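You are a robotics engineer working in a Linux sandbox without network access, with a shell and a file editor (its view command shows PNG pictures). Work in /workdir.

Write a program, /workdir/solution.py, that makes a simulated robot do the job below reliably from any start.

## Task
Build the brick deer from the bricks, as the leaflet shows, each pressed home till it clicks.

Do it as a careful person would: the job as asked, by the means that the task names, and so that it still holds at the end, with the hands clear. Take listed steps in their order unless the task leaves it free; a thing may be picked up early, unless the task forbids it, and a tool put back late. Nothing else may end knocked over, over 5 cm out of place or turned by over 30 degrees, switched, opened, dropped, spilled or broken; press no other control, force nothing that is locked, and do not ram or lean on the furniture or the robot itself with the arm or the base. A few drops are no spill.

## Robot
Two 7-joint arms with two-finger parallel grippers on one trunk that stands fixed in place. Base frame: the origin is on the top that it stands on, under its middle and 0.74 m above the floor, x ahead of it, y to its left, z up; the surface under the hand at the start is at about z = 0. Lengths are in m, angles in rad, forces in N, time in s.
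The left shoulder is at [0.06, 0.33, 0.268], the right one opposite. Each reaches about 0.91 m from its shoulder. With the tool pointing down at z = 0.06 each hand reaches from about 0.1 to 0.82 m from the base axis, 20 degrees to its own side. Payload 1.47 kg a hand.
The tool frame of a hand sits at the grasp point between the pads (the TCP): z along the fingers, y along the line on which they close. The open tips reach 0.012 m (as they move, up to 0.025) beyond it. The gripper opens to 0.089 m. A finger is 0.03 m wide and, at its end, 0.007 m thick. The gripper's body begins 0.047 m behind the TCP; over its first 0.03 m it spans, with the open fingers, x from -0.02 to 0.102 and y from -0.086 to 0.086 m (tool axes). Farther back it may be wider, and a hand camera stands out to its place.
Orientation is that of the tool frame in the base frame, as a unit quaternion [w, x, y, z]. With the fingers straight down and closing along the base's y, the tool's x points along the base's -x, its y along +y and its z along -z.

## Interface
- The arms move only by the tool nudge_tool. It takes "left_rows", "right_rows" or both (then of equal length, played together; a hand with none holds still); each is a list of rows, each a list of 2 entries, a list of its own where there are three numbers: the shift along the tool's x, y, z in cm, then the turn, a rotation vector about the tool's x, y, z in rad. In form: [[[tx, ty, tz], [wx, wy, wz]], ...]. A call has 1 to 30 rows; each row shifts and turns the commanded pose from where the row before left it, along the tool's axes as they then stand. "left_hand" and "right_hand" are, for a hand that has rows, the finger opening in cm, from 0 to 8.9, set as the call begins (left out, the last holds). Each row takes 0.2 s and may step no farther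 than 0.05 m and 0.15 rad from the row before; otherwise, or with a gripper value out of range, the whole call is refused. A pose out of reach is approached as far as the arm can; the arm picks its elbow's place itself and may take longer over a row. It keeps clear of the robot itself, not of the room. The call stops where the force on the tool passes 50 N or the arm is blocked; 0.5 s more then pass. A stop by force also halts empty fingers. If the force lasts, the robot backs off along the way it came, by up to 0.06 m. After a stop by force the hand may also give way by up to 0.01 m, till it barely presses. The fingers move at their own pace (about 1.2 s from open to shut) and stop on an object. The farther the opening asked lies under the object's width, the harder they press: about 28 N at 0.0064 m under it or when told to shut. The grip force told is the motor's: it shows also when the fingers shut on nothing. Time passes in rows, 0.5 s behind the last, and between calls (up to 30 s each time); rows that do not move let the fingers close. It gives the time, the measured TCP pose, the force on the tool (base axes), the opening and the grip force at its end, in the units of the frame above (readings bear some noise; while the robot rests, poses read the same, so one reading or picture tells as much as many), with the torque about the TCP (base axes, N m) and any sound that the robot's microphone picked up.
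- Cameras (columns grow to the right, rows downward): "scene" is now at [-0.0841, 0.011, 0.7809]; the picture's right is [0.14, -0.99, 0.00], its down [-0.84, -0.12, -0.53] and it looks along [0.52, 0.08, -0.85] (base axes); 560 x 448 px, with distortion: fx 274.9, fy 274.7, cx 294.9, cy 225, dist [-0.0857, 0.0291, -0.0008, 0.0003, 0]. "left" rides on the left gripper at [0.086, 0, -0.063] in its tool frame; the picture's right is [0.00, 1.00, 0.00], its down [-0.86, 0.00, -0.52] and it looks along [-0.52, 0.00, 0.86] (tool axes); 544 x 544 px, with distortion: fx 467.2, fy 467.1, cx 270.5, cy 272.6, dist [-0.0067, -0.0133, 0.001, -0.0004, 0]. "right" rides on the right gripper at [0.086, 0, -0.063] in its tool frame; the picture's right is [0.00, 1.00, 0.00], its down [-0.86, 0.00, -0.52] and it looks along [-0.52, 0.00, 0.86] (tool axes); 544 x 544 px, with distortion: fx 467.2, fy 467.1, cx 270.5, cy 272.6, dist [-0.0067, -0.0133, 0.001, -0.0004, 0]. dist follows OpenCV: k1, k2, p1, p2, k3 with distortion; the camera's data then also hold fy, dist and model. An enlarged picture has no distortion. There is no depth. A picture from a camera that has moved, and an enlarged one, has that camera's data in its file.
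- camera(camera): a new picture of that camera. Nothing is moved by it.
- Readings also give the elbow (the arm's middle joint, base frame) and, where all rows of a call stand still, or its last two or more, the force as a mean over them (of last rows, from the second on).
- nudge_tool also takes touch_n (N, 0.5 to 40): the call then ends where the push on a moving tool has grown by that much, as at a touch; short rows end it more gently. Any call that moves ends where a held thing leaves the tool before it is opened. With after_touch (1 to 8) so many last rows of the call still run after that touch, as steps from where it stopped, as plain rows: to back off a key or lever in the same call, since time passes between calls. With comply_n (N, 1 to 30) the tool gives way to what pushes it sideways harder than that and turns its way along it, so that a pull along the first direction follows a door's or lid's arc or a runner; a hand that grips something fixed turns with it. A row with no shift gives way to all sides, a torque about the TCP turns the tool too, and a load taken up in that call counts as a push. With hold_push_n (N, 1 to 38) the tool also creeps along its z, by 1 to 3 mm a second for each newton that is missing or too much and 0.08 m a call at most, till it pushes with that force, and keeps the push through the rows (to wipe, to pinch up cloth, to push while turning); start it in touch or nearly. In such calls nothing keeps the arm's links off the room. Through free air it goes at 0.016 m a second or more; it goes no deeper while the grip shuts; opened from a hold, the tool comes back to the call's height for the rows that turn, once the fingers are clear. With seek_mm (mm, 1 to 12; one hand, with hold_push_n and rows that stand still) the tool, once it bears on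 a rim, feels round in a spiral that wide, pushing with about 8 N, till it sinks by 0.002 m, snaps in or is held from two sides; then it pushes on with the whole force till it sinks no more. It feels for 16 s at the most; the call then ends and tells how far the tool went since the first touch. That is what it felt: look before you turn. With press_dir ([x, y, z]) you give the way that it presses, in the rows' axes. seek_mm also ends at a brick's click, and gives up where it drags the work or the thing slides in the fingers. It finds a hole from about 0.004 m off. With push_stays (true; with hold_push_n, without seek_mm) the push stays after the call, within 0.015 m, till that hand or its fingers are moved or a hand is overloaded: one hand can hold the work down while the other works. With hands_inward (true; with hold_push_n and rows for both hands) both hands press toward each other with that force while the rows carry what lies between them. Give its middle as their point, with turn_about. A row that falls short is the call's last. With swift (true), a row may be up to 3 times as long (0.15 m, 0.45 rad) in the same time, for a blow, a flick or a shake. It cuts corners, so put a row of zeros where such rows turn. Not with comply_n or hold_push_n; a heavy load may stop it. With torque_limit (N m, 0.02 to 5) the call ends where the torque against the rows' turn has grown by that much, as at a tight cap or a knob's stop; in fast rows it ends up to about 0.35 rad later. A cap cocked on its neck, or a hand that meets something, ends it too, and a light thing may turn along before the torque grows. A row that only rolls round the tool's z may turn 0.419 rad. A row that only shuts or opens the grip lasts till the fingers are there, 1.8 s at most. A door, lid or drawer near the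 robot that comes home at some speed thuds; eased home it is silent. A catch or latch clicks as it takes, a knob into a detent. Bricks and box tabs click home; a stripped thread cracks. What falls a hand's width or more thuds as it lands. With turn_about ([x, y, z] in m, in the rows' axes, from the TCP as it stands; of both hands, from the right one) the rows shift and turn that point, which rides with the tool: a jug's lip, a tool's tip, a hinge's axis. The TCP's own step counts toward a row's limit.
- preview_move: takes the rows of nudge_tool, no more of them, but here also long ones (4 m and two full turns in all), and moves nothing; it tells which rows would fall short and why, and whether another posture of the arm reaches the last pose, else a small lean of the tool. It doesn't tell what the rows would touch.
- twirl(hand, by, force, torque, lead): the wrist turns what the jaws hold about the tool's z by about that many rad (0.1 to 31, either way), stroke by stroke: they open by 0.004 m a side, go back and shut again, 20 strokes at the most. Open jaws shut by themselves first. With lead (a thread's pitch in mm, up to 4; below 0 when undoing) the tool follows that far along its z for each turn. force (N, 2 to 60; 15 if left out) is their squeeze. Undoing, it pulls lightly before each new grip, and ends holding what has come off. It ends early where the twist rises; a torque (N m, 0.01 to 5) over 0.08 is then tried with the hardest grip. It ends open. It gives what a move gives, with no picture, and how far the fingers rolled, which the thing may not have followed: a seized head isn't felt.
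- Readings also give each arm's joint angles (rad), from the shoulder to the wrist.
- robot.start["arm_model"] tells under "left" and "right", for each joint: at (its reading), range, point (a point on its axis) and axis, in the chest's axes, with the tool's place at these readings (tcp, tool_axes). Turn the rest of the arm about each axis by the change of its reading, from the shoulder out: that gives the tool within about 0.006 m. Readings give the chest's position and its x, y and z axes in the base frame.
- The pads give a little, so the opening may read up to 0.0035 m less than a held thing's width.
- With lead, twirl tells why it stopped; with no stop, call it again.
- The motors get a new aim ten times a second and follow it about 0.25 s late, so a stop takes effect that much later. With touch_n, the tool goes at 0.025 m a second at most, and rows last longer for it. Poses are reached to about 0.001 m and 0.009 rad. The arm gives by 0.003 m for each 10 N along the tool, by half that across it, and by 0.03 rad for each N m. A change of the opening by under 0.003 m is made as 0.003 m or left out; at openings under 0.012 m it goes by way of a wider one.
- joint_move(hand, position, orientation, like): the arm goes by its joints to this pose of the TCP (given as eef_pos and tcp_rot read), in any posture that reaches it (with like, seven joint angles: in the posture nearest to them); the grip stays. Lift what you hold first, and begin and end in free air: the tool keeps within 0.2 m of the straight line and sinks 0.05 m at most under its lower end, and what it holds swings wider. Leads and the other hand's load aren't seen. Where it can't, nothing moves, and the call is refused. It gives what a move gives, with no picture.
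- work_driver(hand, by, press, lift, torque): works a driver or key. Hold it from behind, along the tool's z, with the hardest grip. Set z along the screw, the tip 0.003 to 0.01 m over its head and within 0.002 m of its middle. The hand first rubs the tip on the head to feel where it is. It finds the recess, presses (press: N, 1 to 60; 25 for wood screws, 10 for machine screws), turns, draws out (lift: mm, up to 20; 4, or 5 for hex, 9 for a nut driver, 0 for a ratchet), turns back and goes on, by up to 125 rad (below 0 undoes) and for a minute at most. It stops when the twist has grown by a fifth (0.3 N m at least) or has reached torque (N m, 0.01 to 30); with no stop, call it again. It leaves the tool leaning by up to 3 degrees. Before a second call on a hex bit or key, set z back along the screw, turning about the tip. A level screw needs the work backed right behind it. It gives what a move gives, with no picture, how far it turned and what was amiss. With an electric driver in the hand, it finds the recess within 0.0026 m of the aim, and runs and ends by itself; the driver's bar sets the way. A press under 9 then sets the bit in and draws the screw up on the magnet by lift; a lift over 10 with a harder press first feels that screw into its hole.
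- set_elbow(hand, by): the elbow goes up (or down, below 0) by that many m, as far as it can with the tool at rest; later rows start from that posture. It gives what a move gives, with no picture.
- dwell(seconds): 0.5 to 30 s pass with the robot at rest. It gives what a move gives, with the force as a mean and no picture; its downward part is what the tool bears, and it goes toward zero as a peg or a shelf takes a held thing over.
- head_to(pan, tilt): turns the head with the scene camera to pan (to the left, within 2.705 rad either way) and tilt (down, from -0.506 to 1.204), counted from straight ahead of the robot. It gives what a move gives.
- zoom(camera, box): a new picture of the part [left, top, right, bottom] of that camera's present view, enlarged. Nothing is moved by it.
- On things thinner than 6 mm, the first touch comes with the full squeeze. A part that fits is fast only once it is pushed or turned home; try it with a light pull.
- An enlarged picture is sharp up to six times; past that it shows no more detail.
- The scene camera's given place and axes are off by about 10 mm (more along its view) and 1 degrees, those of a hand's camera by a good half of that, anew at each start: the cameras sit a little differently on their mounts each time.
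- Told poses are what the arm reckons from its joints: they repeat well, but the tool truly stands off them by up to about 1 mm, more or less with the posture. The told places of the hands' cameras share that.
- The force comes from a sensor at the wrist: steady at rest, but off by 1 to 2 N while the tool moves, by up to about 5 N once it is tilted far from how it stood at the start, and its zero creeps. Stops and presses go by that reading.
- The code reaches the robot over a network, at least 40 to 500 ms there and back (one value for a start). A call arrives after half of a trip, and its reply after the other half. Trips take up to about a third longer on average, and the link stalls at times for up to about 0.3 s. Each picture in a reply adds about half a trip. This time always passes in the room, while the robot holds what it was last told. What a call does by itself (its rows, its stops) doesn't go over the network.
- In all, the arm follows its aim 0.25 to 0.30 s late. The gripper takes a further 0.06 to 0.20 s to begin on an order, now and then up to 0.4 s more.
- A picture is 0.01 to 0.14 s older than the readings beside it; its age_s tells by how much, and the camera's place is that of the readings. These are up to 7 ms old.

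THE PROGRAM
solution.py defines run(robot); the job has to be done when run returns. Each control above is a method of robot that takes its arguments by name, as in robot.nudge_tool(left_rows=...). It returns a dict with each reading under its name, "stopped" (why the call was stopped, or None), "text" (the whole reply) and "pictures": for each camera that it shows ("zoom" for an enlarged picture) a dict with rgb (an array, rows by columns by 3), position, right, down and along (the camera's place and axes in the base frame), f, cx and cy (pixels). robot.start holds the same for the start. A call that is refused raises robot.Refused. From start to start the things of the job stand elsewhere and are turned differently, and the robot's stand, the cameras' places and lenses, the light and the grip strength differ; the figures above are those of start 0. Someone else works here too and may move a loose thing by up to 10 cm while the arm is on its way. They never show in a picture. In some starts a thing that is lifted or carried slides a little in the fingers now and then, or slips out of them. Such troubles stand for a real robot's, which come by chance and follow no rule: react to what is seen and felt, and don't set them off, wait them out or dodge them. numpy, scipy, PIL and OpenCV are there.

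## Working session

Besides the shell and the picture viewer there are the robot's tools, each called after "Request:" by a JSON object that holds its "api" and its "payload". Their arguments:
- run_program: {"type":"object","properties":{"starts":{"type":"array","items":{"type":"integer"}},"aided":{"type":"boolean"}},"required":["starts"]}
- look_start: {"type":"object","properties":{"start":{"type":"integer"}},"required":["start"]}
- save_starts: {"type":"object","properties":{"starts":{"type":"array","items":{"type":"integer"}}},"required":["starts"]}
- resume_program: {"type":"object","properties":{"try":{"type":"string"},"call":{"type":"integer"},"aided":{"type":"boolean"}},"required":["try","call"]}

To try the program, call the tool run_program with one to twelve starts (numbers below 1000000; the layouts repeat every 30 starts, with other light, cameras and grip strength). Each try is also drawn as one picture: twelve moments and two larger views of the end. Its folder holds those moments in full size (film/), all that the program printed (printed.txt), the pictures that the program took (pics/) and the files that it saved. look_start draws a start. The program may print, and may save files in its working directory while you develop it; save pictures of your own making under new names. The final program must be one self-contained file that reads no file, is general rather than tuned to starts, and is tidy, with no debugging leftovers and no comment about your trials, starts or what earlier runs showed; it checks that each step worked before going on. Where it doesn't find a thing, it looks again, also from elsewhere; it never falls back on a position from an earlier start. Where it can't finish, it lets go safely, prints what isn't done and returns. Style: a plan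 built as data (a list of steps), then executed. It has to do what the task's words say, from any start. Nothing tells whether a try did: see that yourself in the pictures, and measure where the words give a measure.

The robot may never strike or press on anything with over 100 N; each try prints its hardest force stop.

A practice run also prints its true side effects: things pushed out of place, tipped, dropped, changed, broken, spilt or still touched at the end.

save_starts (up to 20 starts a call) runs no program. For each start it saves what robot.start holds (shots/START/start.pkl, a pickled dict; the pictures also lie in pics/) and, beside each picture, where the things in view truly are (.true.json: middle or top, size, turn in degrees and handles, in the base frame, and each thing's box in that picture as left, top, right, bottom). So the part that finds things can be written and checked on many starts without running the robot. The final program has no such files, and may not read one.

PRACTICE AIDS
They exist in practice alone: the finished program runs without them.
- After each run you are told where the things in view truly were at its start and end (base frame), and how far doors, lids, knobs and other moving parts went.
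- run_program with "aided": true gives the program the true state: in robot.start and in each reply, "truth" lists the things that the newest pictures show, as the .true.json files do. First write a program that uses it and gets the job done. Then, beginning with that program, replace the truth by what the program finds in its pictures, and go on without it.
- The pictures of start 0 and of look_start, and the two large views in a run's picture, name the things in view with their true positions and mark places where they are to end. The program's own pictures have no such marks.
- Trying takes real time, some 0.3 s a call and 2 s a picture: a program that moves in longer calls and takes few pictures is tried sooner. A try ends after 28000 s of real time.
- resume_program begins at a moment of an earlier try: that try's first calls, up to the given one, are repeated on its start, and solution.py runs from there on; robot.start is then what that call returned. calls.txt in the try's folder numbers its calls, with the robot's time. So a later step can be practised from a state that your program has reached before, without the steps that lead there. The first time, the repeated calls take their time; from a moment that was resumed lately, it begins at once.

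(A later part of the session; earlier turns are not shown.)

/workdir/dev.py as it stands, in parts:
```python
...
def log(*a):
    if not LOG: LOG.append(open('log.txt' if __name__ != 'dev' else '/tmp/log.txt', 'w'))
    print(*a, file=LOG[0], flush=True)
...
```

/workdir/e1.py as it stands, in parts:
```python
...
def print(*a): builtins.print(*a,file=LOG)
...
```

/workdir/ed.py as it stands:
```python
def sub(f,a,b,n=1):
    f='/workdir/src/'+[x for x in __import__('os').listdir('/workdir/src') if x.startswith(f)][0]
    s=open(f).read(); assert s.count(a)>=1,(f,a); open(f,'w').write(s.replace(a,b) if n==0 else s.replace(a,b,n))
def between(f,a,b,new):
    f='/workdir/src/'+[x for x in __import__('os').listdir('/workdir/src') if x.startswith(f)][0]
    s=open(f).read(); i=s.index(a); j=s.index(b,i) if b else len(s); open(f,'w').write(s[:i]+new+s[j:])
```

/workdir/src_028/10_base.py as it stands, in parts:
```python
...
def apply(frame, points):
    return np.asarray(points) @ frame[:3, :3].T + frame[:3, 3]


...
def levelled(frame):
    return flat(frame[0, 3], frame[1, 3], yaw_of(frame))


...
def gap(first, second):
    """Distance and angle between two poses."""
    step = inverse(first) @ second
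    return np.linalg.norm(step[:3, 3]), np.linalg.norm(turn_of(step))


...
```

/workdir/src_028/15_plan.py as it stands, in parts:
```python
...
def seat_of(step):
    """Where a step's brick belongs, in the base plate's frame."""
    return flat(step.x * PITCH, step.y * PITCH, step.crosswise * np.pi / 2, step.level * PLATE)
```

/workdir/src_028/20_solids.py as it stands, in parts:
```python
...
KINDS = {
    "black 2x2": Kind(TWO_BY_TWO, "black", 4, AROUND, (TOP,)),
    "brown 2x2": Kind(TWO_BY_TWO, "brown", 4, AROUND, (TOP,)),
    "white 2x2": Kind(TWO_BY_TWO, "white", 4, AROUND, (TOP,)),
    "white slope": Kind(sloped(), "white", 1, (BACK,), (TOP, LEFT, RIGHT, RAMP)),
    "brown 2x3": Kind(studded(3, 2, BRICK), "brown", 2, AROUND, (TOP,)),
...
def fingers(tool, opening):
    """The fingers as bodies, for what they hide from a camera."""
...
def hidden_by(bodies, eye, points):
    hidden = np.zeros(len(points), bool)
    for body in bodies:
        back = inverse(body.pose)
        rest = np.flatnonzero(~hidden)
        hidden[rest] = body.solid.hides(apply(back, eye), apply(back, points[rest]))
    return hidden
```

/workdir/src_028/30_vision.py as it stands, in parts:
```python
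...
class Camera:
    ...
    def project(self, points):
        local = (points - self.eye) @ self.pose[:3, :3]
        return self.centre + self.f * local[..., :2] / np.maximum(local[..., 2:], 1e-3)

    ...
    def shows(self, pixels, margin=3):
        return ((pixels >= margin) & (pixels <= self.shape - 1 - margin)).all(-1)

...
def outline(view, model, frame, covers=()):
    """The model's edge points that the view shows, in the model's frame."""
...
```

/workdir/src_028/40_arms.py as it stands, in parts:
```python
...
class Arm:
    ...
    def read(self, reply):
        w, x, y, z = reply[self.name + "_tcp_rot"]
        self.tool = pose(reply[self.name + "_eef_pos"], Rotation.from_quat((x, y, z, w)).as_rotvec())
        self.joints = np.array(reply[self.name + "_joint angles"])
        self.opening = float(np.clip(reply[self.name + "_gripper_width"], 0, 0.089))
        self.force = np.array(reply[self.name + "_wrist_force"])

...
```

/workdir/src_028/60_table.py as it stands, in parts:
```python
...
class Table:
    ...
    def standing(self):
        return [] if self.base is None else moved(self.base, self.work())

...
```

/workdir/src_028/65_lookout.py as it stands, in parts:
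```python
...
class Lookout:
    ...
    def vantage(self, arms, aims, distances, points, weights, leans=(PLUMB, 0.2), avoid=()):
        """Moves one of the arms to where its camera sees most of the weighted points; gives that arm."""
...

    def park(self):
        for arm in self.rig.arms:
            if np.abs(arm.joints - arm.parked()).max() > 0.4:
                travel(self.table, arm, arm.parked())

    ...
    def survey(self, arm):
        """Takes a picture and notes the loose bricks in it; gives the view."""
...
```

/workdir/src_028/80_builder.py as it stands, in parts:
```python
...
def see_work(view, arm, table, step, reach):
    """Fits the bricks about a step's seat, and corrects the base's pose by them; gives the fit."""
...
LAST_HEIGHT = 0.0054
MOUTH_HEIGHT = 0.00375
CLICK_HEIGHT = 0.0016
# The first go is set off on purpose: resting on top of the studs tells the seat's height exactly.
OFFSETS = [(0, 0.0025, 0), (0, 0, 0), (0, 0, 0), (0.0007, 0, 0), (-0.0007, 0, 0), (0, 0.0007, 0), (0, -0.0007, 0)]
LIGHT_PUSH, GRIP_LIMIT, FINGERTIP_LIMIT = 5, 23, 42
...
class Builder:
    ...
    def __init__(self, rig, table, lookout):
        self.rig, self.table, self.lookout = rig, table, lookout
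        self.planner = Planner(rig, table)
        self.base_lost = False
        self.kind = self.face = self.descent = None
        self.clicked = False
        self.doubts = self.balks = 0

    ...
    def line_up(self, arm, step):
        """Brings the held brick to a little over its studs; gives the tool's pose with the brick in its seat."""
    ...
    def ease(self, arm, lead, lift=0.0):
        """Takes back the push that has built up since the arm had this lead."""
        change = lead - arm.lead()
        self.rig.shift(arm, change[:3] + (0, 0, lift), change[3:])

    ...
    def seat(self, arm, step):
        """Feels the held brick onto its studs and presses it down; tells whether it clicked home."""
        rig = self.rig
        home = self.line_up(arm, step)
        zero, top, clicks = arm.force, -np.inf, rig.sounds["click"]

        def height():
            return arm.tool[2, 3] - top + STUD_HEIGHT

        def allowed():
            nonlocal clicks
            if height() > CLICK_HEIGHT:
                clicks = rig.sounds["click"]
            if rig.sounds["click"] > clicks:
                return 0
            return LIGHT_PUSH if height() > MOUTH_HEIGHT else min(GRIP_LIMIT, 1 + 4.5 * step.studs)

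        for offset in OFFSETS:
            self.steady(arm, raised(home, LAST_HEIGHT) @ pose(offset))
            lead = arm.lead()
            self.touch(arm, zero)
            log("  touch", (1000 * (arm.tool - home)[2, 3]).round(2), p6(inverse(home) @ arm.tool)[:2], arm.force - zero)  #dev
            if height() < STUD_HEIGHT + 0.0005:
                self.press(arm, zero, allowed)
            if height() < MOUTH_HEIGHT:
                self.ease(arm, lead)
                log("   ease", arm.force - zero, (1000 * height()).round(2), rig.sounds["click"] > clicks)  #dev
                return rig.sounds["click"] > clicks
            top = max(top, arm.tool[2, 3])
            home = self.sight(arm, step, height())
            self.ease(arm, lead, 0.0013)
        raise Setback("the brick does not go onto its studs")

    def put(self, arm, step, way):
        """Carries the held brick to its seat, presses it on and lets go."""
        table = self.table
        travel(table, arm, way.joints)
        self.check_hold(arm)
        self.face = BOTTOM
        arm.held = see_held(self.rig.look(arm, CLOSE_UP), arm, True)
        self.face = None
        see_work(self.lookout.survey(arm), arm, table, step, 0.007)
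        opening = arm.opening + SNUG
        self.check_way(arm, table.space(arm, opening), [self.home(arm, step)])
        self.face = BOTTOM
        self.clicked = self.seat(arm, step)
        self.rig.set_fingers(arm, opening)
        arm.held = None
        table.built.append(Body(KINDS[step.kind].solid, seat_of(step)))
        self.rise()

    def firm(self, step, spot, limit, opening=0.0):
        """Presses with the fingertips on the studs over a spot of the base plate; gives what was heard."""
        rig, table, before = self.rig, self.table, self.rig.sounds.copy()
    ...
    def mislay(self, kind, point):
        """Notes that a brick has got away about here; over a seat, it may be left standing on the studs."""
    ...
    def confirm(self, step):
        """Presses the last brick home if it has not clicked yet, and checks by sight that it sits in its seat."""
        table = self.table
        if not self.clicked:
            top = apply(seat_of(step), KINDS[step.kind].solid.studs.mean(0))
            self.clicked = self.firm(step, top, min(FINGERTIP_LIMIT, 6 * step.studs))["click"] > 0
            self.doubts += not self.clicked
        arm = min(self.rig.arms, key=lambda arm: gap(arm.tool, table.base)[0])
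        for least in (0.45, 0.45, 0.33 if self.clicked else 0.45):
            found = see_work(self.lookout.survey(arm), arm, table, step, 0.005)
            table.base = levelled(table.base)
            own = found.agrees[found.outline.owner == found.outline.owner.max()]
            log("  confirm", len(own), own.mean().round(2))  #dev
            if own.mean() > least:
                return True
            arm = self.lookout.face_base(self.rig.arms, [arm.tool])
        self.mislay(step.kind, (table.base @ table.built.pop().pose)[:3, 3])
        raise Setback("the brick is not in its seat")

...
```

```bash
cd /workdir; ls *.py; cat devlog.py rp.py e_slip.py
```

```text
an.py
dev.py
devlog.py
drops.py
dv.py
e1.py
e2.py
e3.py
e_drop.py
e_post.py
e_slip.py
ed.py
exp_common.py
held.py
keep_023.py
kin0.py
mktruth.py
mont.py
ovl.py
post1.py
post2.py
post3.py
post4.py
pr.py
rp.py
solution.py
st.py
t1.py
t10.py
t11.py
t12.py
t13.py
t14.py
t15.py
t16.py
t17.py
t18.py
t19.py
t2.py
t20.py
t21.py
t22.py
t3.py
t4.py
t5.py
t6.py
t7.py
t8.py
t9.py
tab.py
tri.py
truth_data.py
import time, os
np.set_printoptions(precision=4, suppress=True, linewidth=200)
LOG = []
PICS = [3]
def p6(T): return np.r_[T[:3, 3] * 1000, np.degrees(turn_of(T))].round(2)
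def log(*a):
    if not LOG: LOG.append(open('log.txt' if __name__ != 'dev' else '/tmp/log.txt', 'w'))
    print(*a, file=LOG[0], flush=True)
import pickle
SOLIDS = {k: v.solid for k, v in KINDS.items()}
def name_of(solid): return [k for k, v in SOLIDS.items() if v is solid][0]
def dump(rig):
    t = getattr(rig, 'table', None)
    if t is None or not LOG or __name__ == 'dev': return
    rig.shots = getattr(rig, 'shots', 0) + 1
    st = dict(call=rig.calls, arms=[{k: getattr(a, k) for k in 'tool joints opening force correction tint mount'.split()} for a in rig.arms],
              held=[a.held and (name_of(a.held.solid), a.held.pose) for a in rig.arms], built=len(t.built), fallen=set(t.fallen), loose=[tuple(b) for b in t.loose],
              table={k: getattr(t, k) for k in 'leaflet wall cups base'.split()}, cells=np.float32(t.cells) if rig.shots == 1 else None, interest=np.float16(t.interest))
    with open('states.pkl', 'ab') as f: pickle.dump(st, f)
def restore(rig, st, cells):
    t = Table(rig, st['table']['leaflet'], st['table']['wall'], st['table']['cups']); t.__dict__.update(st['table'])
    t.fallen = set(st.get('fallen', ()))
    t.cells, t.interest, t.patience = np.float64(cells), np.float64(st['interest']) + 1e-6, np.ones(len(cells))
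    t.built = [Body(KINDS[s.kind].solid, seat_of(s)) for s in PLAN[:st['built']]]; t.loose = [Loose(*b) for b in st['loose']]
    for a, d, h in zip(rig.arms, st['arms'], st['held']):
        a.__dict__.update(d); a.held = h and Body(SOLIDS[h[0]], h[1])
    return t
from dv import *
import dev
class R:
    class Refused(Exception): pass
class Run:
    def __init__(self,d):
        self.d=d=glob.glob('runs/'+d+'*')[0] if not d.startswith('runs') else d; self.s=int(d.split('start')[1].split('_')[0]); self.st=[]
        with open(d+'/states.pkl','rb') as f:
            try:
                while 1: self.st.append(pickle.load(f))
            except EOFError: pass
        self.fs=sorted(glob.glob(d+'/pics/*.png'),key=lambda f:int(f.split('/')[-1].split('_')[0]))[-len(self.st):]
        k=self.s if os.path.exists(f'shots/{self.s}') else self.s%30
        self.start=start(k)
    def index(self,call): return int(np.argmin([abs(s['call']-call) for s in self.st]))
    def at(self,i):
        r=R(); r.start=self.start; rig=Rig(r); t=restore(rig,self.st[i],self.st[0]['cells']); lo=Lookout(rig,t); b=Builder(rig,t,lo)
        pic=load(self.fs[i]); rig.picture=lambda *a,**k: pic
        arm=min(rig.arms,key=lambda a:np.linalg.norm((a.tool@a.mount)[:3,3]-pic['position']))
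        b.carried=arm.held and name_of(arm.held.solid)
        return rig,t,lo,b,arm,View(pic,arm.correction,arm.tint)

DROP_PANS = [0.143, -0.108, 0.286, -0.005]
_take, _run = Builder.take, run
DONE = set()
def take(self, t):
    _take(self, t)
    table, rig, arm, n = self.table, self.rig, t.arm, len(self.table.built)
    if not DROPPING or n in DONE: return
    DONE.add(n); rng = DROPPING[0]
    place = middle_of(t.brick)
    if rng.random() < 0.3: place = apply(table.base, (rng.choice([-1, 1]) * rng.uniform(0.07, 0.1), rng.uniform(-0.05, 0.05), 0))
    lean = rng.choice([0.9, 1.2, 1.2, 1.4])
    for z in (0.09, 0.11, 0.14):
        joints, which = arm.postures([downward((place[0], place[1], z), yaw, lean) for yaw in VIEW_YAWS])
        joints = joints[table.space(arm, arm.opening, arm.held, TRAVEL_MARGIN).clearance(joints) > 0.015] if len(joints) else joints
        if len(joints):
            travel(table, arm, joints[np.argmin(arm.strain(joints) + 0.1 * arm.effort(arm.joints, joints))]); break
    rig.set_fingers(arm, arm.opening + 0.012); rig.set_fingers(arm, 0.0)
    log("DROP", t.brick.kind, place, lean, len(joints), "shot", rig.shots)
    raise Setback("test drop")
Builder.take = take
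DROPPING = []
def run(robot):
    pan = robot.start["head pan, tilt"][0]
    if pan in DROP_PANS: DROPPING.append(np.random.default_rng(int(abs(pan) * 1000)))
    _run(robot)
```

```bash
cd /workdir; python3 - <<'E'
import glob,re,collections
import numpy as np
S=collections.defaultdict(list)
for f in sorted(glob.glob('runs/02[678]*/log.txt')):
    seq=[]
    for l in open(f):
        if l.startswith('STEP'):
            if len(seq)>1: print(f.split('/')[1],name,seq)
            name=l[5:].split(' call')[0]; seq=[]
        elif l.startswith('  confirm'):
            v=float(l.split()[-1]); 
            if not seq: S[name].append(v)
            seq.append(v)
for k,v in S.items(): print(k.ljust(22),len(v),np.sort(v)[:6],np.median(v))
E
cat src/30_vision.py | sed -n 1,216p
```

```text
028_start79 left antler's stem [0.07, 0.16, 0.25]
hind hoof              28 [0.48 0.56 0.58 0.58 0.59 0.6 ] 0.6799999999999999
front hoof             26 [0.55 0.55 0.56 0.58 0.61 0.61] 0.6950000000000001
hind leg               26 [0.69 0.71 0.72 0.73 0.75 0.75] 0.78
front leg              26 [0.66 0.7  0.71 0.71 0.71 0.72] 0.805
body                   24 [0.67 0.69 0.72 0.73 0.73 0.73] 0.795
tail                   23 [0.67 0.69 0.7  0.71 0.71 0.71] 0.75
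chest                  23 [0.86 0.86 0.86 0.86 0.87 0.89] 0.91
neck                   22 [0.58 0.59 0.69 0.7  0.7  0.73] 0.775
head                   21 [0.61 0.64 0.66 0.69 0.7  0.74] 0.8
brow                   21 [0.62 0.64 0.69 0.72 0.72 0.73] 0.8
right antler's stem    21 [0.83 0.83 0.84 0.86 0.87 0.88] 0.9
left antler's stem     24 [0.07 0.13 0.17 0.8  0.82 0.87] 0.885
right antler's top     21 [0.83 0.83 0.84 0.86 0.87 0.87] 0.91
left antler's top      21 [0.82 0.83 0.85 0.85 0.86 0.86] 0.89
# ---------------------------------------------------------------- pictures and edge fitting

def told_pose(picture):
    frame = np.eye(4)
    axes = np.c_[picture["right"], picture["down"], picture["along"]]
    frame[:3, :3] = Rotation.from_matrix(axes).as_matrix()
    frame[:3, 3] = picture["position"]
    return frame


class Camera:
    """A pinhole camera at a place."""

    def __init__(self, picture, frame):
        self.f = picture["f"]
        self.centre = np.array([picture["cx"], picture["cy"]])
        self.shape = np.array(np.shape(picture["rgb"])[1::-1])
        self.pose = frame

    @property
    def eye(self):
        return self.pose[:3, 3]

    def project(self, points):
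        local = (points - self.eye) @ self.pose[:3, :3]
        return self.centre + self.f * local[..., :2] / np.maximum(local[..., 2:], 1e-3)

    def rays(self, pixels):
        return (np.asarray(pixels, float) - self.centre) / self.f @ self.pose[:3, :2].T + self.pose[:3, 2]

    def ground(self, pixels, height=0.0):
        """Where the rays of these pixels meet a level plane."""
        rays = self.rays(pixels)
        return self.eye + rays * (height - self.eye[2]) / np.minimum(rays[..., 2:], -1e-3)

    def pixels(self, step=1):
        return np.dstack(np.meshgrid(*(np.arange((step - 1) / 2, size, step) for size in self.shape)))

    def shows(self, pixels, margin=3):
        return ((pixels >= margin) & (pixels <= self.shape - 1 - margin)).all(-1)

    def scale(self, point):
        """Pixels to the metre at this point."""
        return self.f / np.maximum((point - self.eye) @ self.pose[:3, 2], 0.02)

    def normals(self, points, tangents):
        along = unit(self.project(points + 1e-4 * tangents) - self.project(points))
        return np.stack([-along[..., 1], along[..., 0]], -1)

    def meets(self, balls, rays):
        """Which of these rays run into any of the balls."""
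        apart = balls[:, :3] - self.eye
        spare = (apart ** 2).sum(1) - balls[:, 3] ** 2
        return (unit(rays) @ apart[spare > 0].T > np.sqrt(spare[spare > 0])).any(-1)

    def mask(self, bodies=(), balls=None):
        """The pixels that show any of these bodies or balls."""
        mask = np.zeros(self.shape[::-1], np.uint8)
        if balls is not None:
            coarse = self.meets(balls, self.rays(self.pixels(4))).astype(np.uint8)
            mask = cv2.resize(coarse, mask.shape[::-1], interpolation=cv2.INTER_NEAREST)
        for body in bodies:
            points = apply(body.pose, np.vstack([body.solid.hull, body.solid.points]))
            points = points[(points - self.eye) @ self.pose[:3, 2] > 0.015]
            if len(points) > 2:
                cv2.fillConvexPoly(mask, cv2.convexHull(np.round(self.project(points)).astype(np.int32)), 1)
        return mask > 0


class View(Camera):
    """A picture without distortion, with its camera and its edge strengths.

    blocked: the pixels that are to be ignored; puzzling: those that show something unexplained.
    """

    def __init__(self, picture, correction=np.eye(4), tint=1.0):
        self.told = told_pose(picture)
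        super().__init__(picture, self.told @ correction)
        self.rgb = np.asarray(picture["rgb"])
        if picture.get("dist") is not None:
            lens = np.array([[self.f, 0, picture["cx"]], [0, picture["fy"], picture["cy"]], [0, 0, 1]])
            ideal = np.array([[self.f, 0, picture["cx"]], [0, self.f, picture["cy"]], [0, 0, 1]])
            maps = cv2.initUndistortRectifyMap(lens, np.array(picture["dist"], float), None, ideal,
                                               self.rgb.shape[1::-1], cv2.CV_32FC1)
            self.rgb = cv2.remap(self.rgb, *maps, cv2.INTER_CUBIC, borderMode=cv2.BORDER_REPLICATE)
        self.smooth = cv2.GaussianBlur(np.float32(self.rgb / tint), (0, 0), 0.8)
        across = cv2.Scharr(self.smooth, -1, 1, 0, scale=1 / 32)
        down = cv2.Scharr(self.smooth, -1, 0, 1, scale=1 / 32)
        self.tensor = np.dstack([(across * across).sum(2), (across * down).sum(2), (down * down).sum(2)])
        self.slope = np.sqrt(self.tensor[..., 0] + self.tensor[..., 2])
        self.noise = max(float(np.percentile(self.slope, 35)), 0.4)
        self.blocked, self.puzzling = np.zeros((2, *self.slope.shape), bool)

    def clear(self, pixels, margin=3):
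        """Which of these pixels are in the picture and not blocked."""
        columns, rows = np.moveaxis(np.clip(np.round(pixels), 0, self.shape - 1).astype(int), -1, 0)
        return self.shows(pixels, margin) & ~self.blocked[rows, columns]

    def greenness(self):
        red, green, blue = np.moveaxis(self.smooth, -1, 0)
        return (green - np.maximum(red, blue)) / (green + 15)

    def edge_strength(self, pixels, normals):
        """Strength of an edge across these normals, in units of the picture's grain."""
        xx, xy, yy = np.moveaxis(sample(self.tensor, pixels), -1, 0)
        across = xx * normals[..., 0] ** 2 + 2 * xy * normals[..., 0] * normals[..., 1] + yy * normals[..., 1] ** 2
        return np.sqrt(np.maximum(across - 2 * (xx + yy - across), 0)) / self.noise


def sample(image, pixels):
    listed = pixels.reshape(-1, 2).astype(np.float32)
    padded = np.zeros((len(listed) // 1024 + 1, 1024, 2), np.float32)
    padded.reshape(-1, 2)[:len(listed)] = listed
    values = cv2.remap(image, padded, None, cv2.INTER_LINEAR)
    return values.reshape(-1, *image.shape[2:])[:len(listed)].reshape(pixels.shape[:-1] + image.shape[2:])


def grown(mask, margin):
    size = 2 * int(round(margin)) + 1
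    return cv2.dilate(mask.astype(np.uint8), cv2.getStructuringElement(cv2.MORPH_ELLIPSE, (size, size))) > 0


def blobs(mask, least):
    """The pixel lists of a mask's connected parts, largest first."""
    count, labels, facts, _ = cv2.connectedComponentsWithStats(mask.astype(np.uint8))
    order = [i for i in np.argsort(-facts[:, cv2.CC_STAT_AREA]) if i and facts[i, cv2.CC_STAT_AREA] >= least]
    return [np.argwhere(labels == i)[:, ::-1] for i in order]


NEAR_EDGE = 0.0012
Outline = namedtuple("Outline", "points tangents owner ranks")
Matches = namedtuple("Matches", "points normals targets weights")
Fit = namedtuple("Fit", "pose support outline agrees")


def outline(view, model, frame, covers=()):
    """The model's edge points that the view shows, in the model's frame."""
    points = np.vstack([apply(body.pose, body.solid.points) for body in model])
    tangents = np.vstack([body.solid.tangents @ body.pose[:3, :3].T for body in model])
    owner = np.concatenate([np.full(len(body.solid.points), i) for i, body in enumerate(model)])
    ranks = np.concatenate([body.solid.ranks for body in model])
    placed = apply(frame, points)
    rays = unit(placed - view.eye) @ frame[:3, :3]
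    end_on = np.abs((rays * tangents).sum(1)) > 0.97
    tops = np.array([body.pose[:3, 2] for body in model])[owner]
    end_on |= (ranks == INNER) & (np.abs((rays * tops).sum(1)) < 0.25)
    keep = np.flatnonzero(view.clear(view.project(placed), 4) & ~end_on)
    keep = keep[~hidden_by(moved(frame, model) + list(covers), view.eye, placed[keep])]
    return Outline(points[keep], tangents[keep], owner[keep], ranks[keep])


def match_edges(view, lines, frame, reach):
    """For each outline point, the likeliest edge within reach pixels along its normal."""
    placed = apply(frame, lines.points)
    pixels = view.project(placed)
    normals = view.normals(placed, lines.tangents @ frame[:3, :3].T)
    steps = np.arange(-np.ceil(reach) - 1, np.ceil(reach) + 2)
    tangents = normals[:, None, ::-1] * (1, -1)
    probes = pixels[:, None] + steps[:, None] * normals[:, None]
    strength = sum(view.edge_strength(probes + side * tangents, normals[:, None]) for side in (-1.5, 0, 1.5)) / 3
    inner = strength[:, 1:-1]
    peak = (inner >= strength[:, :-2]) & (inner > strength[:, 2:]) & (inner > 1.5)
    clarity = inner ** 2 / (inner ** 2 + 12)
    best = (peak * clarity * inner ** 0.25 * np.exp(-(steps[1:-1] / reach) ** 2)).argmax(1)
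    rows = np.arange(len(best))
    before, here, after = (strength[rows, best + k] for k in range(3))
    shift = steps[best + 1] + 0.5 * (before - after) / np.minimum(before - 2 * here + after, -1e-6) * peak[rows, best]
    return Matches(lines.points, normals, (normals * pixels).sum(1) + shift, peak[rows, best] * clarity[rows, best])


def misses(view, matches, frame):
    return (view.project(apply(frame, matches.points)) * matches.normals).sum(1) - matches.targets


def best_shift(view, lines, frame, reach, step):
    """The pose, shifted by up to reach along its x and y, in which an outline lies best on the edges."""
    count = int(reach / step) + 1
    shifts = np.array(list(itertools.product(*[np.linspace(-reach, reach, 2 * count + 1)] * 2, [0])))
    some = slice(None, None, len(lines.points) // 400 + 1)
    placed = apply(frame, lines.points[some])
    normals = view.normals(placed, lines.tangents[some] @ frame[:3, :3].T)
    strength = view.edge_strength(view.project(placed + (shifts @ frame[:3, :3].T)[:, None]), normals) ** 2
    weights = np.where(lines.ranks[some] == OUTER, 2.0, 1.0)
    return frame @ pose(shifts[(strength / (strength + 20) @ weights).argmax()])


def fit(view, model, guess, freedom, reach, covers=()):
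    """Moves a model onto the picture's edges.

    freedom: how far (m, rad) it is expected to be from the guess along and about its own axes;
    reach: how far (m) from their places its edges are first looked for.
    """
    stiffness = np.diag(np.maximum(freedom, 1e-7) ** -2.0)
    scale = view.scale(apply(guess, apply(model[-1].pose, model[-1].solid.middle)))
    finest = max(2.0, 0.0004 * scale)
    if reach > NEAR_EDGE:
        lines = outline(view, model, guess, covers)
        guess = best_shift(view, lines, guess, reach, max(2 / scale, reach / 16)) if len(lines.points) else guess
    frame, change = guess, np.zeros(6)
    widths = np.geomspace(max(min(reach, NEAR_EDGE) * scale, finest), finest, 5)
    for stage, width in enumerate(widths):
        if stage % 2 == 0:
            lines = outline(view, model, frame, covers)
            if len(lines.points) < 12:
                return Fit(guess, 0.0, lines, np.zeros(len(lines.points)))
        matches = match_edges(view, lines, frame, width)
        for tolerance in (1.2 * width, 0.9 * width, 0.7 * width):
            error = misses(view, matches, frame)
            nudged = [misses(view, matches, frame @ pose(step[:3], step[3:])) for step in 1e-5 * np.eye(6)]
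            slopes = (np.transpose(nudged) - error[:, None]) / 1e-5
            weights = matches.weights * np.maximum(1 - (error / tolerance) ** 2, 0) ** 2 / width ** 2
            change -= np.linalg.solve(slopes.T @ (weights[:, None] * slopes) + stiffness,
                                      slopes.T @ (weights * error) + stiffness @ change)
            frame = guess @ pose(change[:3], change[3:])
    agrees = matches.weights * np.exp(-(misses(view, matches, frame) / (0.7 * finest)) ** 2)
    return Fit(frame, float(agrees.mean()), lines, agrees)
```

```bash
cd /workdir; cat > /tmp/e.py <<'E'
from ed import *
sub('80','''MOUTH_HEIGHT = 0.00375
''','''MOUTH_HEIGHT = 0.00375
JAM_HEIGHT = 0.0024
''')
sub('80','''        self.clicked = False
        self.doubts''','''        self.clicked = self.firmed = False
        self.doubts''')
sub('80','''        """Feels the held brick onto its studs and presses it down; tells whether it clicked home."""
        rig = self.rig
        home = self.line_up(arm, step)
        zero, top, clicks = arm.force, -np.inf, rig.sounds["click"]
''','''        """Feels the held brick onto its studs and presses it down; tells whether it clicked home.

        A brick that rests on the studs, or jams just after it has entered, is lifted and set on anew.
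        """
        rig = self.rig
        home = self.line_up(arm, step)
        zero, top, clicks, jams = arm.force, -np.inf, rig.sounds["click"], 0
''')
sub('80','''            if height() < MOUTH_HEIGHT:
                self.ease(arm, lead)
''','''            jams += height() < MOUTH_HEIGHT
            if height() < JAM_HEIGHT or jams > 2:
                self.ease(arm, lead)
''')
sub('80','''            self.ease(arm, lead, 0.0013)
''','''            log("   JAM", (1000 * height()).round(2)) if height() < MOUTH_HEIGHT else 0  #dev
            self.ease(arm, lead, LAST_HEIGHT - height())
''')
sub('80','''        self.clicked = self.seat(arm, step)
''','''        self.clicked, self.firmed = self.seat(arm, step), False
''')
between('80','''        table = self.table
        if not self.clicked:''','''        self.mislay(step.kind, (table.base @ table.built.pop()''','''        table = self.table
        if not (self.clicked or self.firmed):
            top = apply(seat_of(step), KINDS[step.kind].solid.studs.mean(0))
            self.clicked = self.firm(step, top, min(FINGERTIP_LIMIT, 6 * step.studs))["click"] > 0
            self.firmed = True
            self.doubts += not self.clicked
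        arm, tools = min(self.rig.arms, key=lambda arm: gap(arm.tool, table.base)[0]), []
        for least in (0.45, 0.45, 0.33 if self.clicked else 0.45):
            if tools or not self.lookout.faces(arm, table.standing()[-1]):
                arm = self.lookout.face_brick(table.standing()[-1], tools)
            tools.append(arm.tool)
            found = see_work(self.lookout.survey(arm), arm, table, step, 0.005)
            table.base = levelled(table.base)
            own = found.agrees[found.outline.owner == found.outline.owner.max()]
            log("  confirm", len(own), own.mean().round(2))  #dev
            if own.mean() > least:
                return True
''')
sub('65','''    def park(self):''','''    def faces(self, arm, body):
        """Whether a hand's camera has a brick of the work before it."""
        camera = arm.camera(arm.tool)
        corners = apply(body.pose, body.solid.corners)
        covered = hidden_by(fingers(arm.tool, arm.opening), camera.eye, corners)
        return (camera.shows(camera.project(corners)) & ~covered).mean() > 0.4 and gap(camera.pose, body.pose)[0] < 0.3

    def face_brick(self, body, avoid):
        middle = apply(body.pose, body.solid.middle)
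        about = middle + 1.4 * (apply(body.pose, body.solid.corners) - middle)
        return self.vantage(self.rig.arms, [middle], (0.2, 0.27), about, 1.0, (0.0, 0.9), avoid)

    def park(self):''')
E
python3 - <<'E'
import sys; sys.path.insert(0,'/workdir'); exec(open('/tmp/e.py').read())
E
./build.sh; cat ed.py; sed -n '/def confirm/,/def balk/p' src/80_builder.py; cat src/20_solids.py
```

```text
def sub(f,a,b,n=1):
    f='/workdir/src/'+[x for x in __import__('os').listdir('/workdir/src') if x.startswith(f)][0]
    s=open(f).read(); assert s.count(a)>=1,(f,a); open(f,'w').write(s.replace(a,b) if n==0 else s.replace(a,b,n))
def between(f,a,b,new):
    f='/workdir/src/'+[x for x in __import__('os').listdir('/workdir/src') if x.startswith(f)][0]
    s=open(f).read(); i=s.index(a); j=s.index(b,i) if b else len(s); open(f,'w').write(s[:i]+new+s[j:])
    def confirm(self, step):
        """Presses the last brick home if it has not clicked yet, and checks by sight that it sits in its seat."""
        table = self.table
        if not (self.clicked or self.firmed):
            top = apply(seat_of(step), KINDS[step.kind].solid.studs.mean(0))
            self.clicked = self.firm(step, top, min(FINGERTIP_LIMIT, 6 * step.studs))["click"] > 0
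            self.firmed = True
            self.doubts += not self.clicked
        arm, tools = min(self.rig.arms, key=lambda arm: gap(arm.tool, table.base)[0]), []
        for least in (0.45, 0.45, 0.33 if self.clicked else 0.45):
            if tools or not self.lookout.faces(arm, table.standing()[-1]):
                arm = self.lookout.face_brick(table.standing()[-1], tools)
            tools.append(arm.tool)
            found = see_work(self.lookout.survey(arm), arm, table, step, 0.005)
            table.base = levelled(table.base)
            own = found.agrees[found.outline.owner == found.outline.owner.max()]
            log("  confirm", len(own), own.mean().round(2))  #dev
            if own.mean() > least:
                return True
        self.mislay(step.kind, (table.base @ table.built.pop().pose)[:3, 3])
        raise Setback("the brick is not in its seat")

    def balk(self, brick):
# ---------------------------------------------------------------- solids

OUTER, STUD_RIM, INNER = range(3)


def circle(steps):
    angles = (np.arange(steps) + 0.5) * 2 * np.pi / steps
    return np.c_[np.cos(angles), np.sin(angles), 0 * angles]


class Solid:
    """A convex (x, z) profile drawn out along y, and points along its edges; with studs, it is a hollow brick."""

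    def __init__(self, profile, width, studs=(), spacing=0.002):
        profile = np.array(profile, float)
        count = len(profile)
        self.corners = np.array([(x, side * width / 2, z) for side in (-1, 1) for x, z in profile])
        self.studs = np.array(studs, float).reshape(-1, 3)
        sides = unit(np.roll(profile, -1, 0) - profile)
        self.normals = np.array([(dz, 0, -dx) for dx, dz in sides] + [(0, 1, 0), (0, -1, 0)], float)
        self.offsets = (self.corners @ self.normals.T).max(0)
        self.low, self.high = self.corners.min(0), self.corners.max(0)
        self.size = self.high - self.low
        pairs = [(i, i + count) for i in range(count)]
        pairs += [(i + k, (i + 1) % count + k) for i in range(count) for k in (0, count)]
        lines = list(self.corners[np.array(pairs)])
        tops = self.studs + (0, 0, STUD_HEIGHT)
        circles = [(top, radius) for radius in (STUD_RADIUS, BORE_RADIUS) for top in tops]
        if len(self.studs):
            rim = (self.high - WALL) * [(1, 1, 0), (-1, 1, 0), (-1, -1, 0), (1, -1, 0)]
            lines += zip(rim, np.roll(rim, 1, 0))
            tubes = [(x, 0, 0) for x in np.arange(self.low[0] - PLAY + PITCH, self.high[0], PITCH)]
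            circles += itertools.product(tubes, TUBE_RADII if width > PITCH else PIN_RADII)
        points, tangents = [], []
        for a, b in lines:
            steps = max(int(np.linalg.norm(b - a) / spacing), 2)
            points.append(a + np.outer((np.arange(steps) + 0.5) / steps, b - a))
            tangents.append(np.tile(unit(b - a), (steps, 1)))
        for centre, radius in circles:
            ring = circle(max(int(6 * radius / spacing), 6))
            points.append(centre + radius * ring)
            tangents.append(np.cross((0, 0, 1), ring))
        self.points, self.tangents = np.vstack(points), np.vstack(tangents)
        ranks = np.full(len(points), INNER)
        ranks[:len(pairs)], ranks[len(lines):len(lines) + len(tops)] = OUTER, STUD_RIM
        self.ranks = np.repeat(ranks, list(map(len, points)))
        self.hull = np.vstack([self.corners] + [top + STUD_RADIUS * circle(12) for top in tops])
        self.middle = (self.hull.min(0) + self.hull.max(0)) / 2

    def hides(self, eye, points):
        """Which of the points are hidden from the eye (all in the solid's own frame)."""
        rays = eye - points
        rays = unit(rays)
        reach = np.linalg.norm(eye - points, axis=1)
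        room = self.offsets - 0.00005 - points @ self.normals.T
        rate = rays @ self.normals.T
        cut = room / np.where(np.abs(rate) < 1e-9, 1e-9, rate)
        enter = np.where(rate <= -1e-9, cut, 0).max(1)
        leave = np.minimum(np.where(rate > -1e-9, cut, np.inf).min(1), reach)
        hidden = leave > np.maximum(enter, 0)
        if len(self.studs):
            rise = np.where(np.abs(rays[:, 2]) < 1e-6, 1e-6, rays[:, 2])
            ends = (self.high[2] + np.array([[0], [STUD_HEIGHT - 0.0002]]) - points[:, 2]) / rise
            first, last = np.maximum(ends.min(0), 0), ends.max(0)
            test = np.flatnonzero(~hidden & (last > 0))
            apart = self.studs[None, :, :2] - points[test, None, :2]
            way = rays[test, None, :2]
            closest = (apart * way).sum(2) / np.maximum((way * way).sum(2), 1e-9)
            closest = np.clip(closest, first[test, None], last[test, None])
            hidden[test] = (np.linalg.norm(apart - closest[..., None] * way, axis=2) < STUD_RADIUS + 0.0003).any(1)
        return hidden


def block(length, width, height, studs=(), spacing=0.002):
    half = length / 2
    return Solid([(-half, 0), (half, 0), (half, height), (-half, height)], width, studs, spacing)


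def studded(columns, rows, height, spacing=0.002):
    studs = [((i - (columns - 1) / 2) * PITCH, (j - (rows - 1) / 2) * PITCH, height)
             for i in range(columns) for j in range(rows)]
    return block(columns * PITCH - 2 * PLAY, rows * PITCH - 2 * PLAY, height, studs, spacing)


def sloped():
    half = PITCH - PLAY
    profile = [(-half, 0), (half, 0), (half, SLOPE_LIP), (0, BRICK), (-half, BRICK)]
    return Solid(profile, 2 * half, [(-PITCH / 2, side * PITCH / 2, BRICK) for side in (-1, 1)])


Body = namedtuple("Body", "solid pose")

# A face is named by the direction, in the brick's frame, that points down when the brick lies on it.
BOTTOM, TOP, FRONT, BACK, LEFT, RIGHT = (0, 0, -1), (0, 0, 1), (1, 0, 0), (-1, 0, 0), (0, 1, 0), (0, -1, 0)
RAMP, STUD_RIMS = (0.711, 0, 0.703), (0, 0.797, 0.605)

# halfway: the faces from which one turn of the hand sets it upright; rests: other faces that it can land on.
Kind = namedtuple("Kind", "solid colour symmetry halfway rests")
AROUND = (FRONT, BACK, LEFT, RIGHT)

BASE = studded(10, 6, PLATE, 0.003)
TWO_BY_TWO = studded(2, 2, BRICK)
KINDS = {
    "black 2x2": Kind(TWO_BY_TWO, "black", 4, AROUND, (TOP,)),
    "brown 2x2": Kind(TWO_BY_TWO, "brown", 4, AROUND, (TOP,)),
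    "white 2x2": Kind(TWO_BY_TWO, "white", 4, AROUND, (TOP,)),
    "white slope": Kind(sloped(), "white", 1, (BACK,), (TOP, LEFT, RIGHT, RAMP)),
    "brown 2x3": Kind(studded(3, 2, BRICK), "brown", 2, AROUND, (TOP,)),
    "brown 2x6": Kind(studded(6, 2, BRICK), "brown", 2, (FRONT, BACK), (TOP, LEFT)),
    "brown 2x4 plate": Kind(studded(4, 2, PLATE), "brown", 2, (LEFT, RIGHT), (TOP,)),
    "beige 1x2": Kind(studded(2, 1, BRICK), "beige", 2, AROUND, (TOP,)),
    "beige 1x4 plate": Kind(studded(4, 1, PLATE), "beige", 2, (LEFT, RIGHT), (TOP, STUD_RIMS)),
}


def alike(kind, frame):
    """The poses in which a brick looks the same as in this one."""
    count = KINDS[kind].symmetry
    return [frame @ flat(0, 0, 2 * np.pi * i / count) for i in range(count)]


def grounded(solid, frame, floor=0.0):
    return raised(frame, floor - apply(frame, solid.hull)[:, 2].min())


def tipped(solid, frame, turn):
    """The pose after a turn, given in the base's axes, about the solid's middle."""
    middle = apply(frame, solid.middle)
    return pose(middle, turn) @ pose(-middle) @ frame


def resting(solid, frame, face):
    """The pose after tipping over onto a face by the shortest way."""
    down = frame[:3, :3] @ unit(np.array(face, float))
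    axis = np.cross(down, BOTTOM) + 1e-9 * frame[:3, 0]
    return grounded(solid, tipped(solid, frame, unit(axis) * np.arccos(np.clip(-down[2], -1, 1))))


def finger_reach(opening):
    """How far the fingertips stand beyond the TCP; they swing on 55 mm links."""
    return np.sqrt(0.055 ** 2 - (opening / 2 - 0.009) ** 2) - 0.03


PAD = block(0.031, 0.008, 0.07, spacing=0.05)
RIB = block(0.02, 0.015, 0.06, spacing=0.05)
KNUCKLE = block(0.03, 0.05, 0.05, spacing=0.05)


def fingers(tool, opening):
    """The fingers as bodies, for what they hide from a camera."""
    bodies = []
    for side in (-1, 1):
        for solid, behind in ((PAD, 0.0), (RIB, 0.009), (KNUCKLE, 0.036)):
            place = (0, side * (opening + solid.size[1]) / 2, finger_reach(opening) - behind - solid.size[2])
            bodies.append(Body(solid, tool @ pose(place)))
    return bodies


def moved(frame, bodies):
    return [Body(body.solid, frame @ body.pose) for body in bodies]


def hidden_by(bodies, eye, points):
    hidden = np.zeros(len(points), bool)
    for body in bodies:
        back = inverse(body.pose)
        rest = np.flatnonzero(~hidden)
        hidden[rest] = body.solid.hides(apply(back, eye), apply(back, points[rest]))
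    return hidden
```

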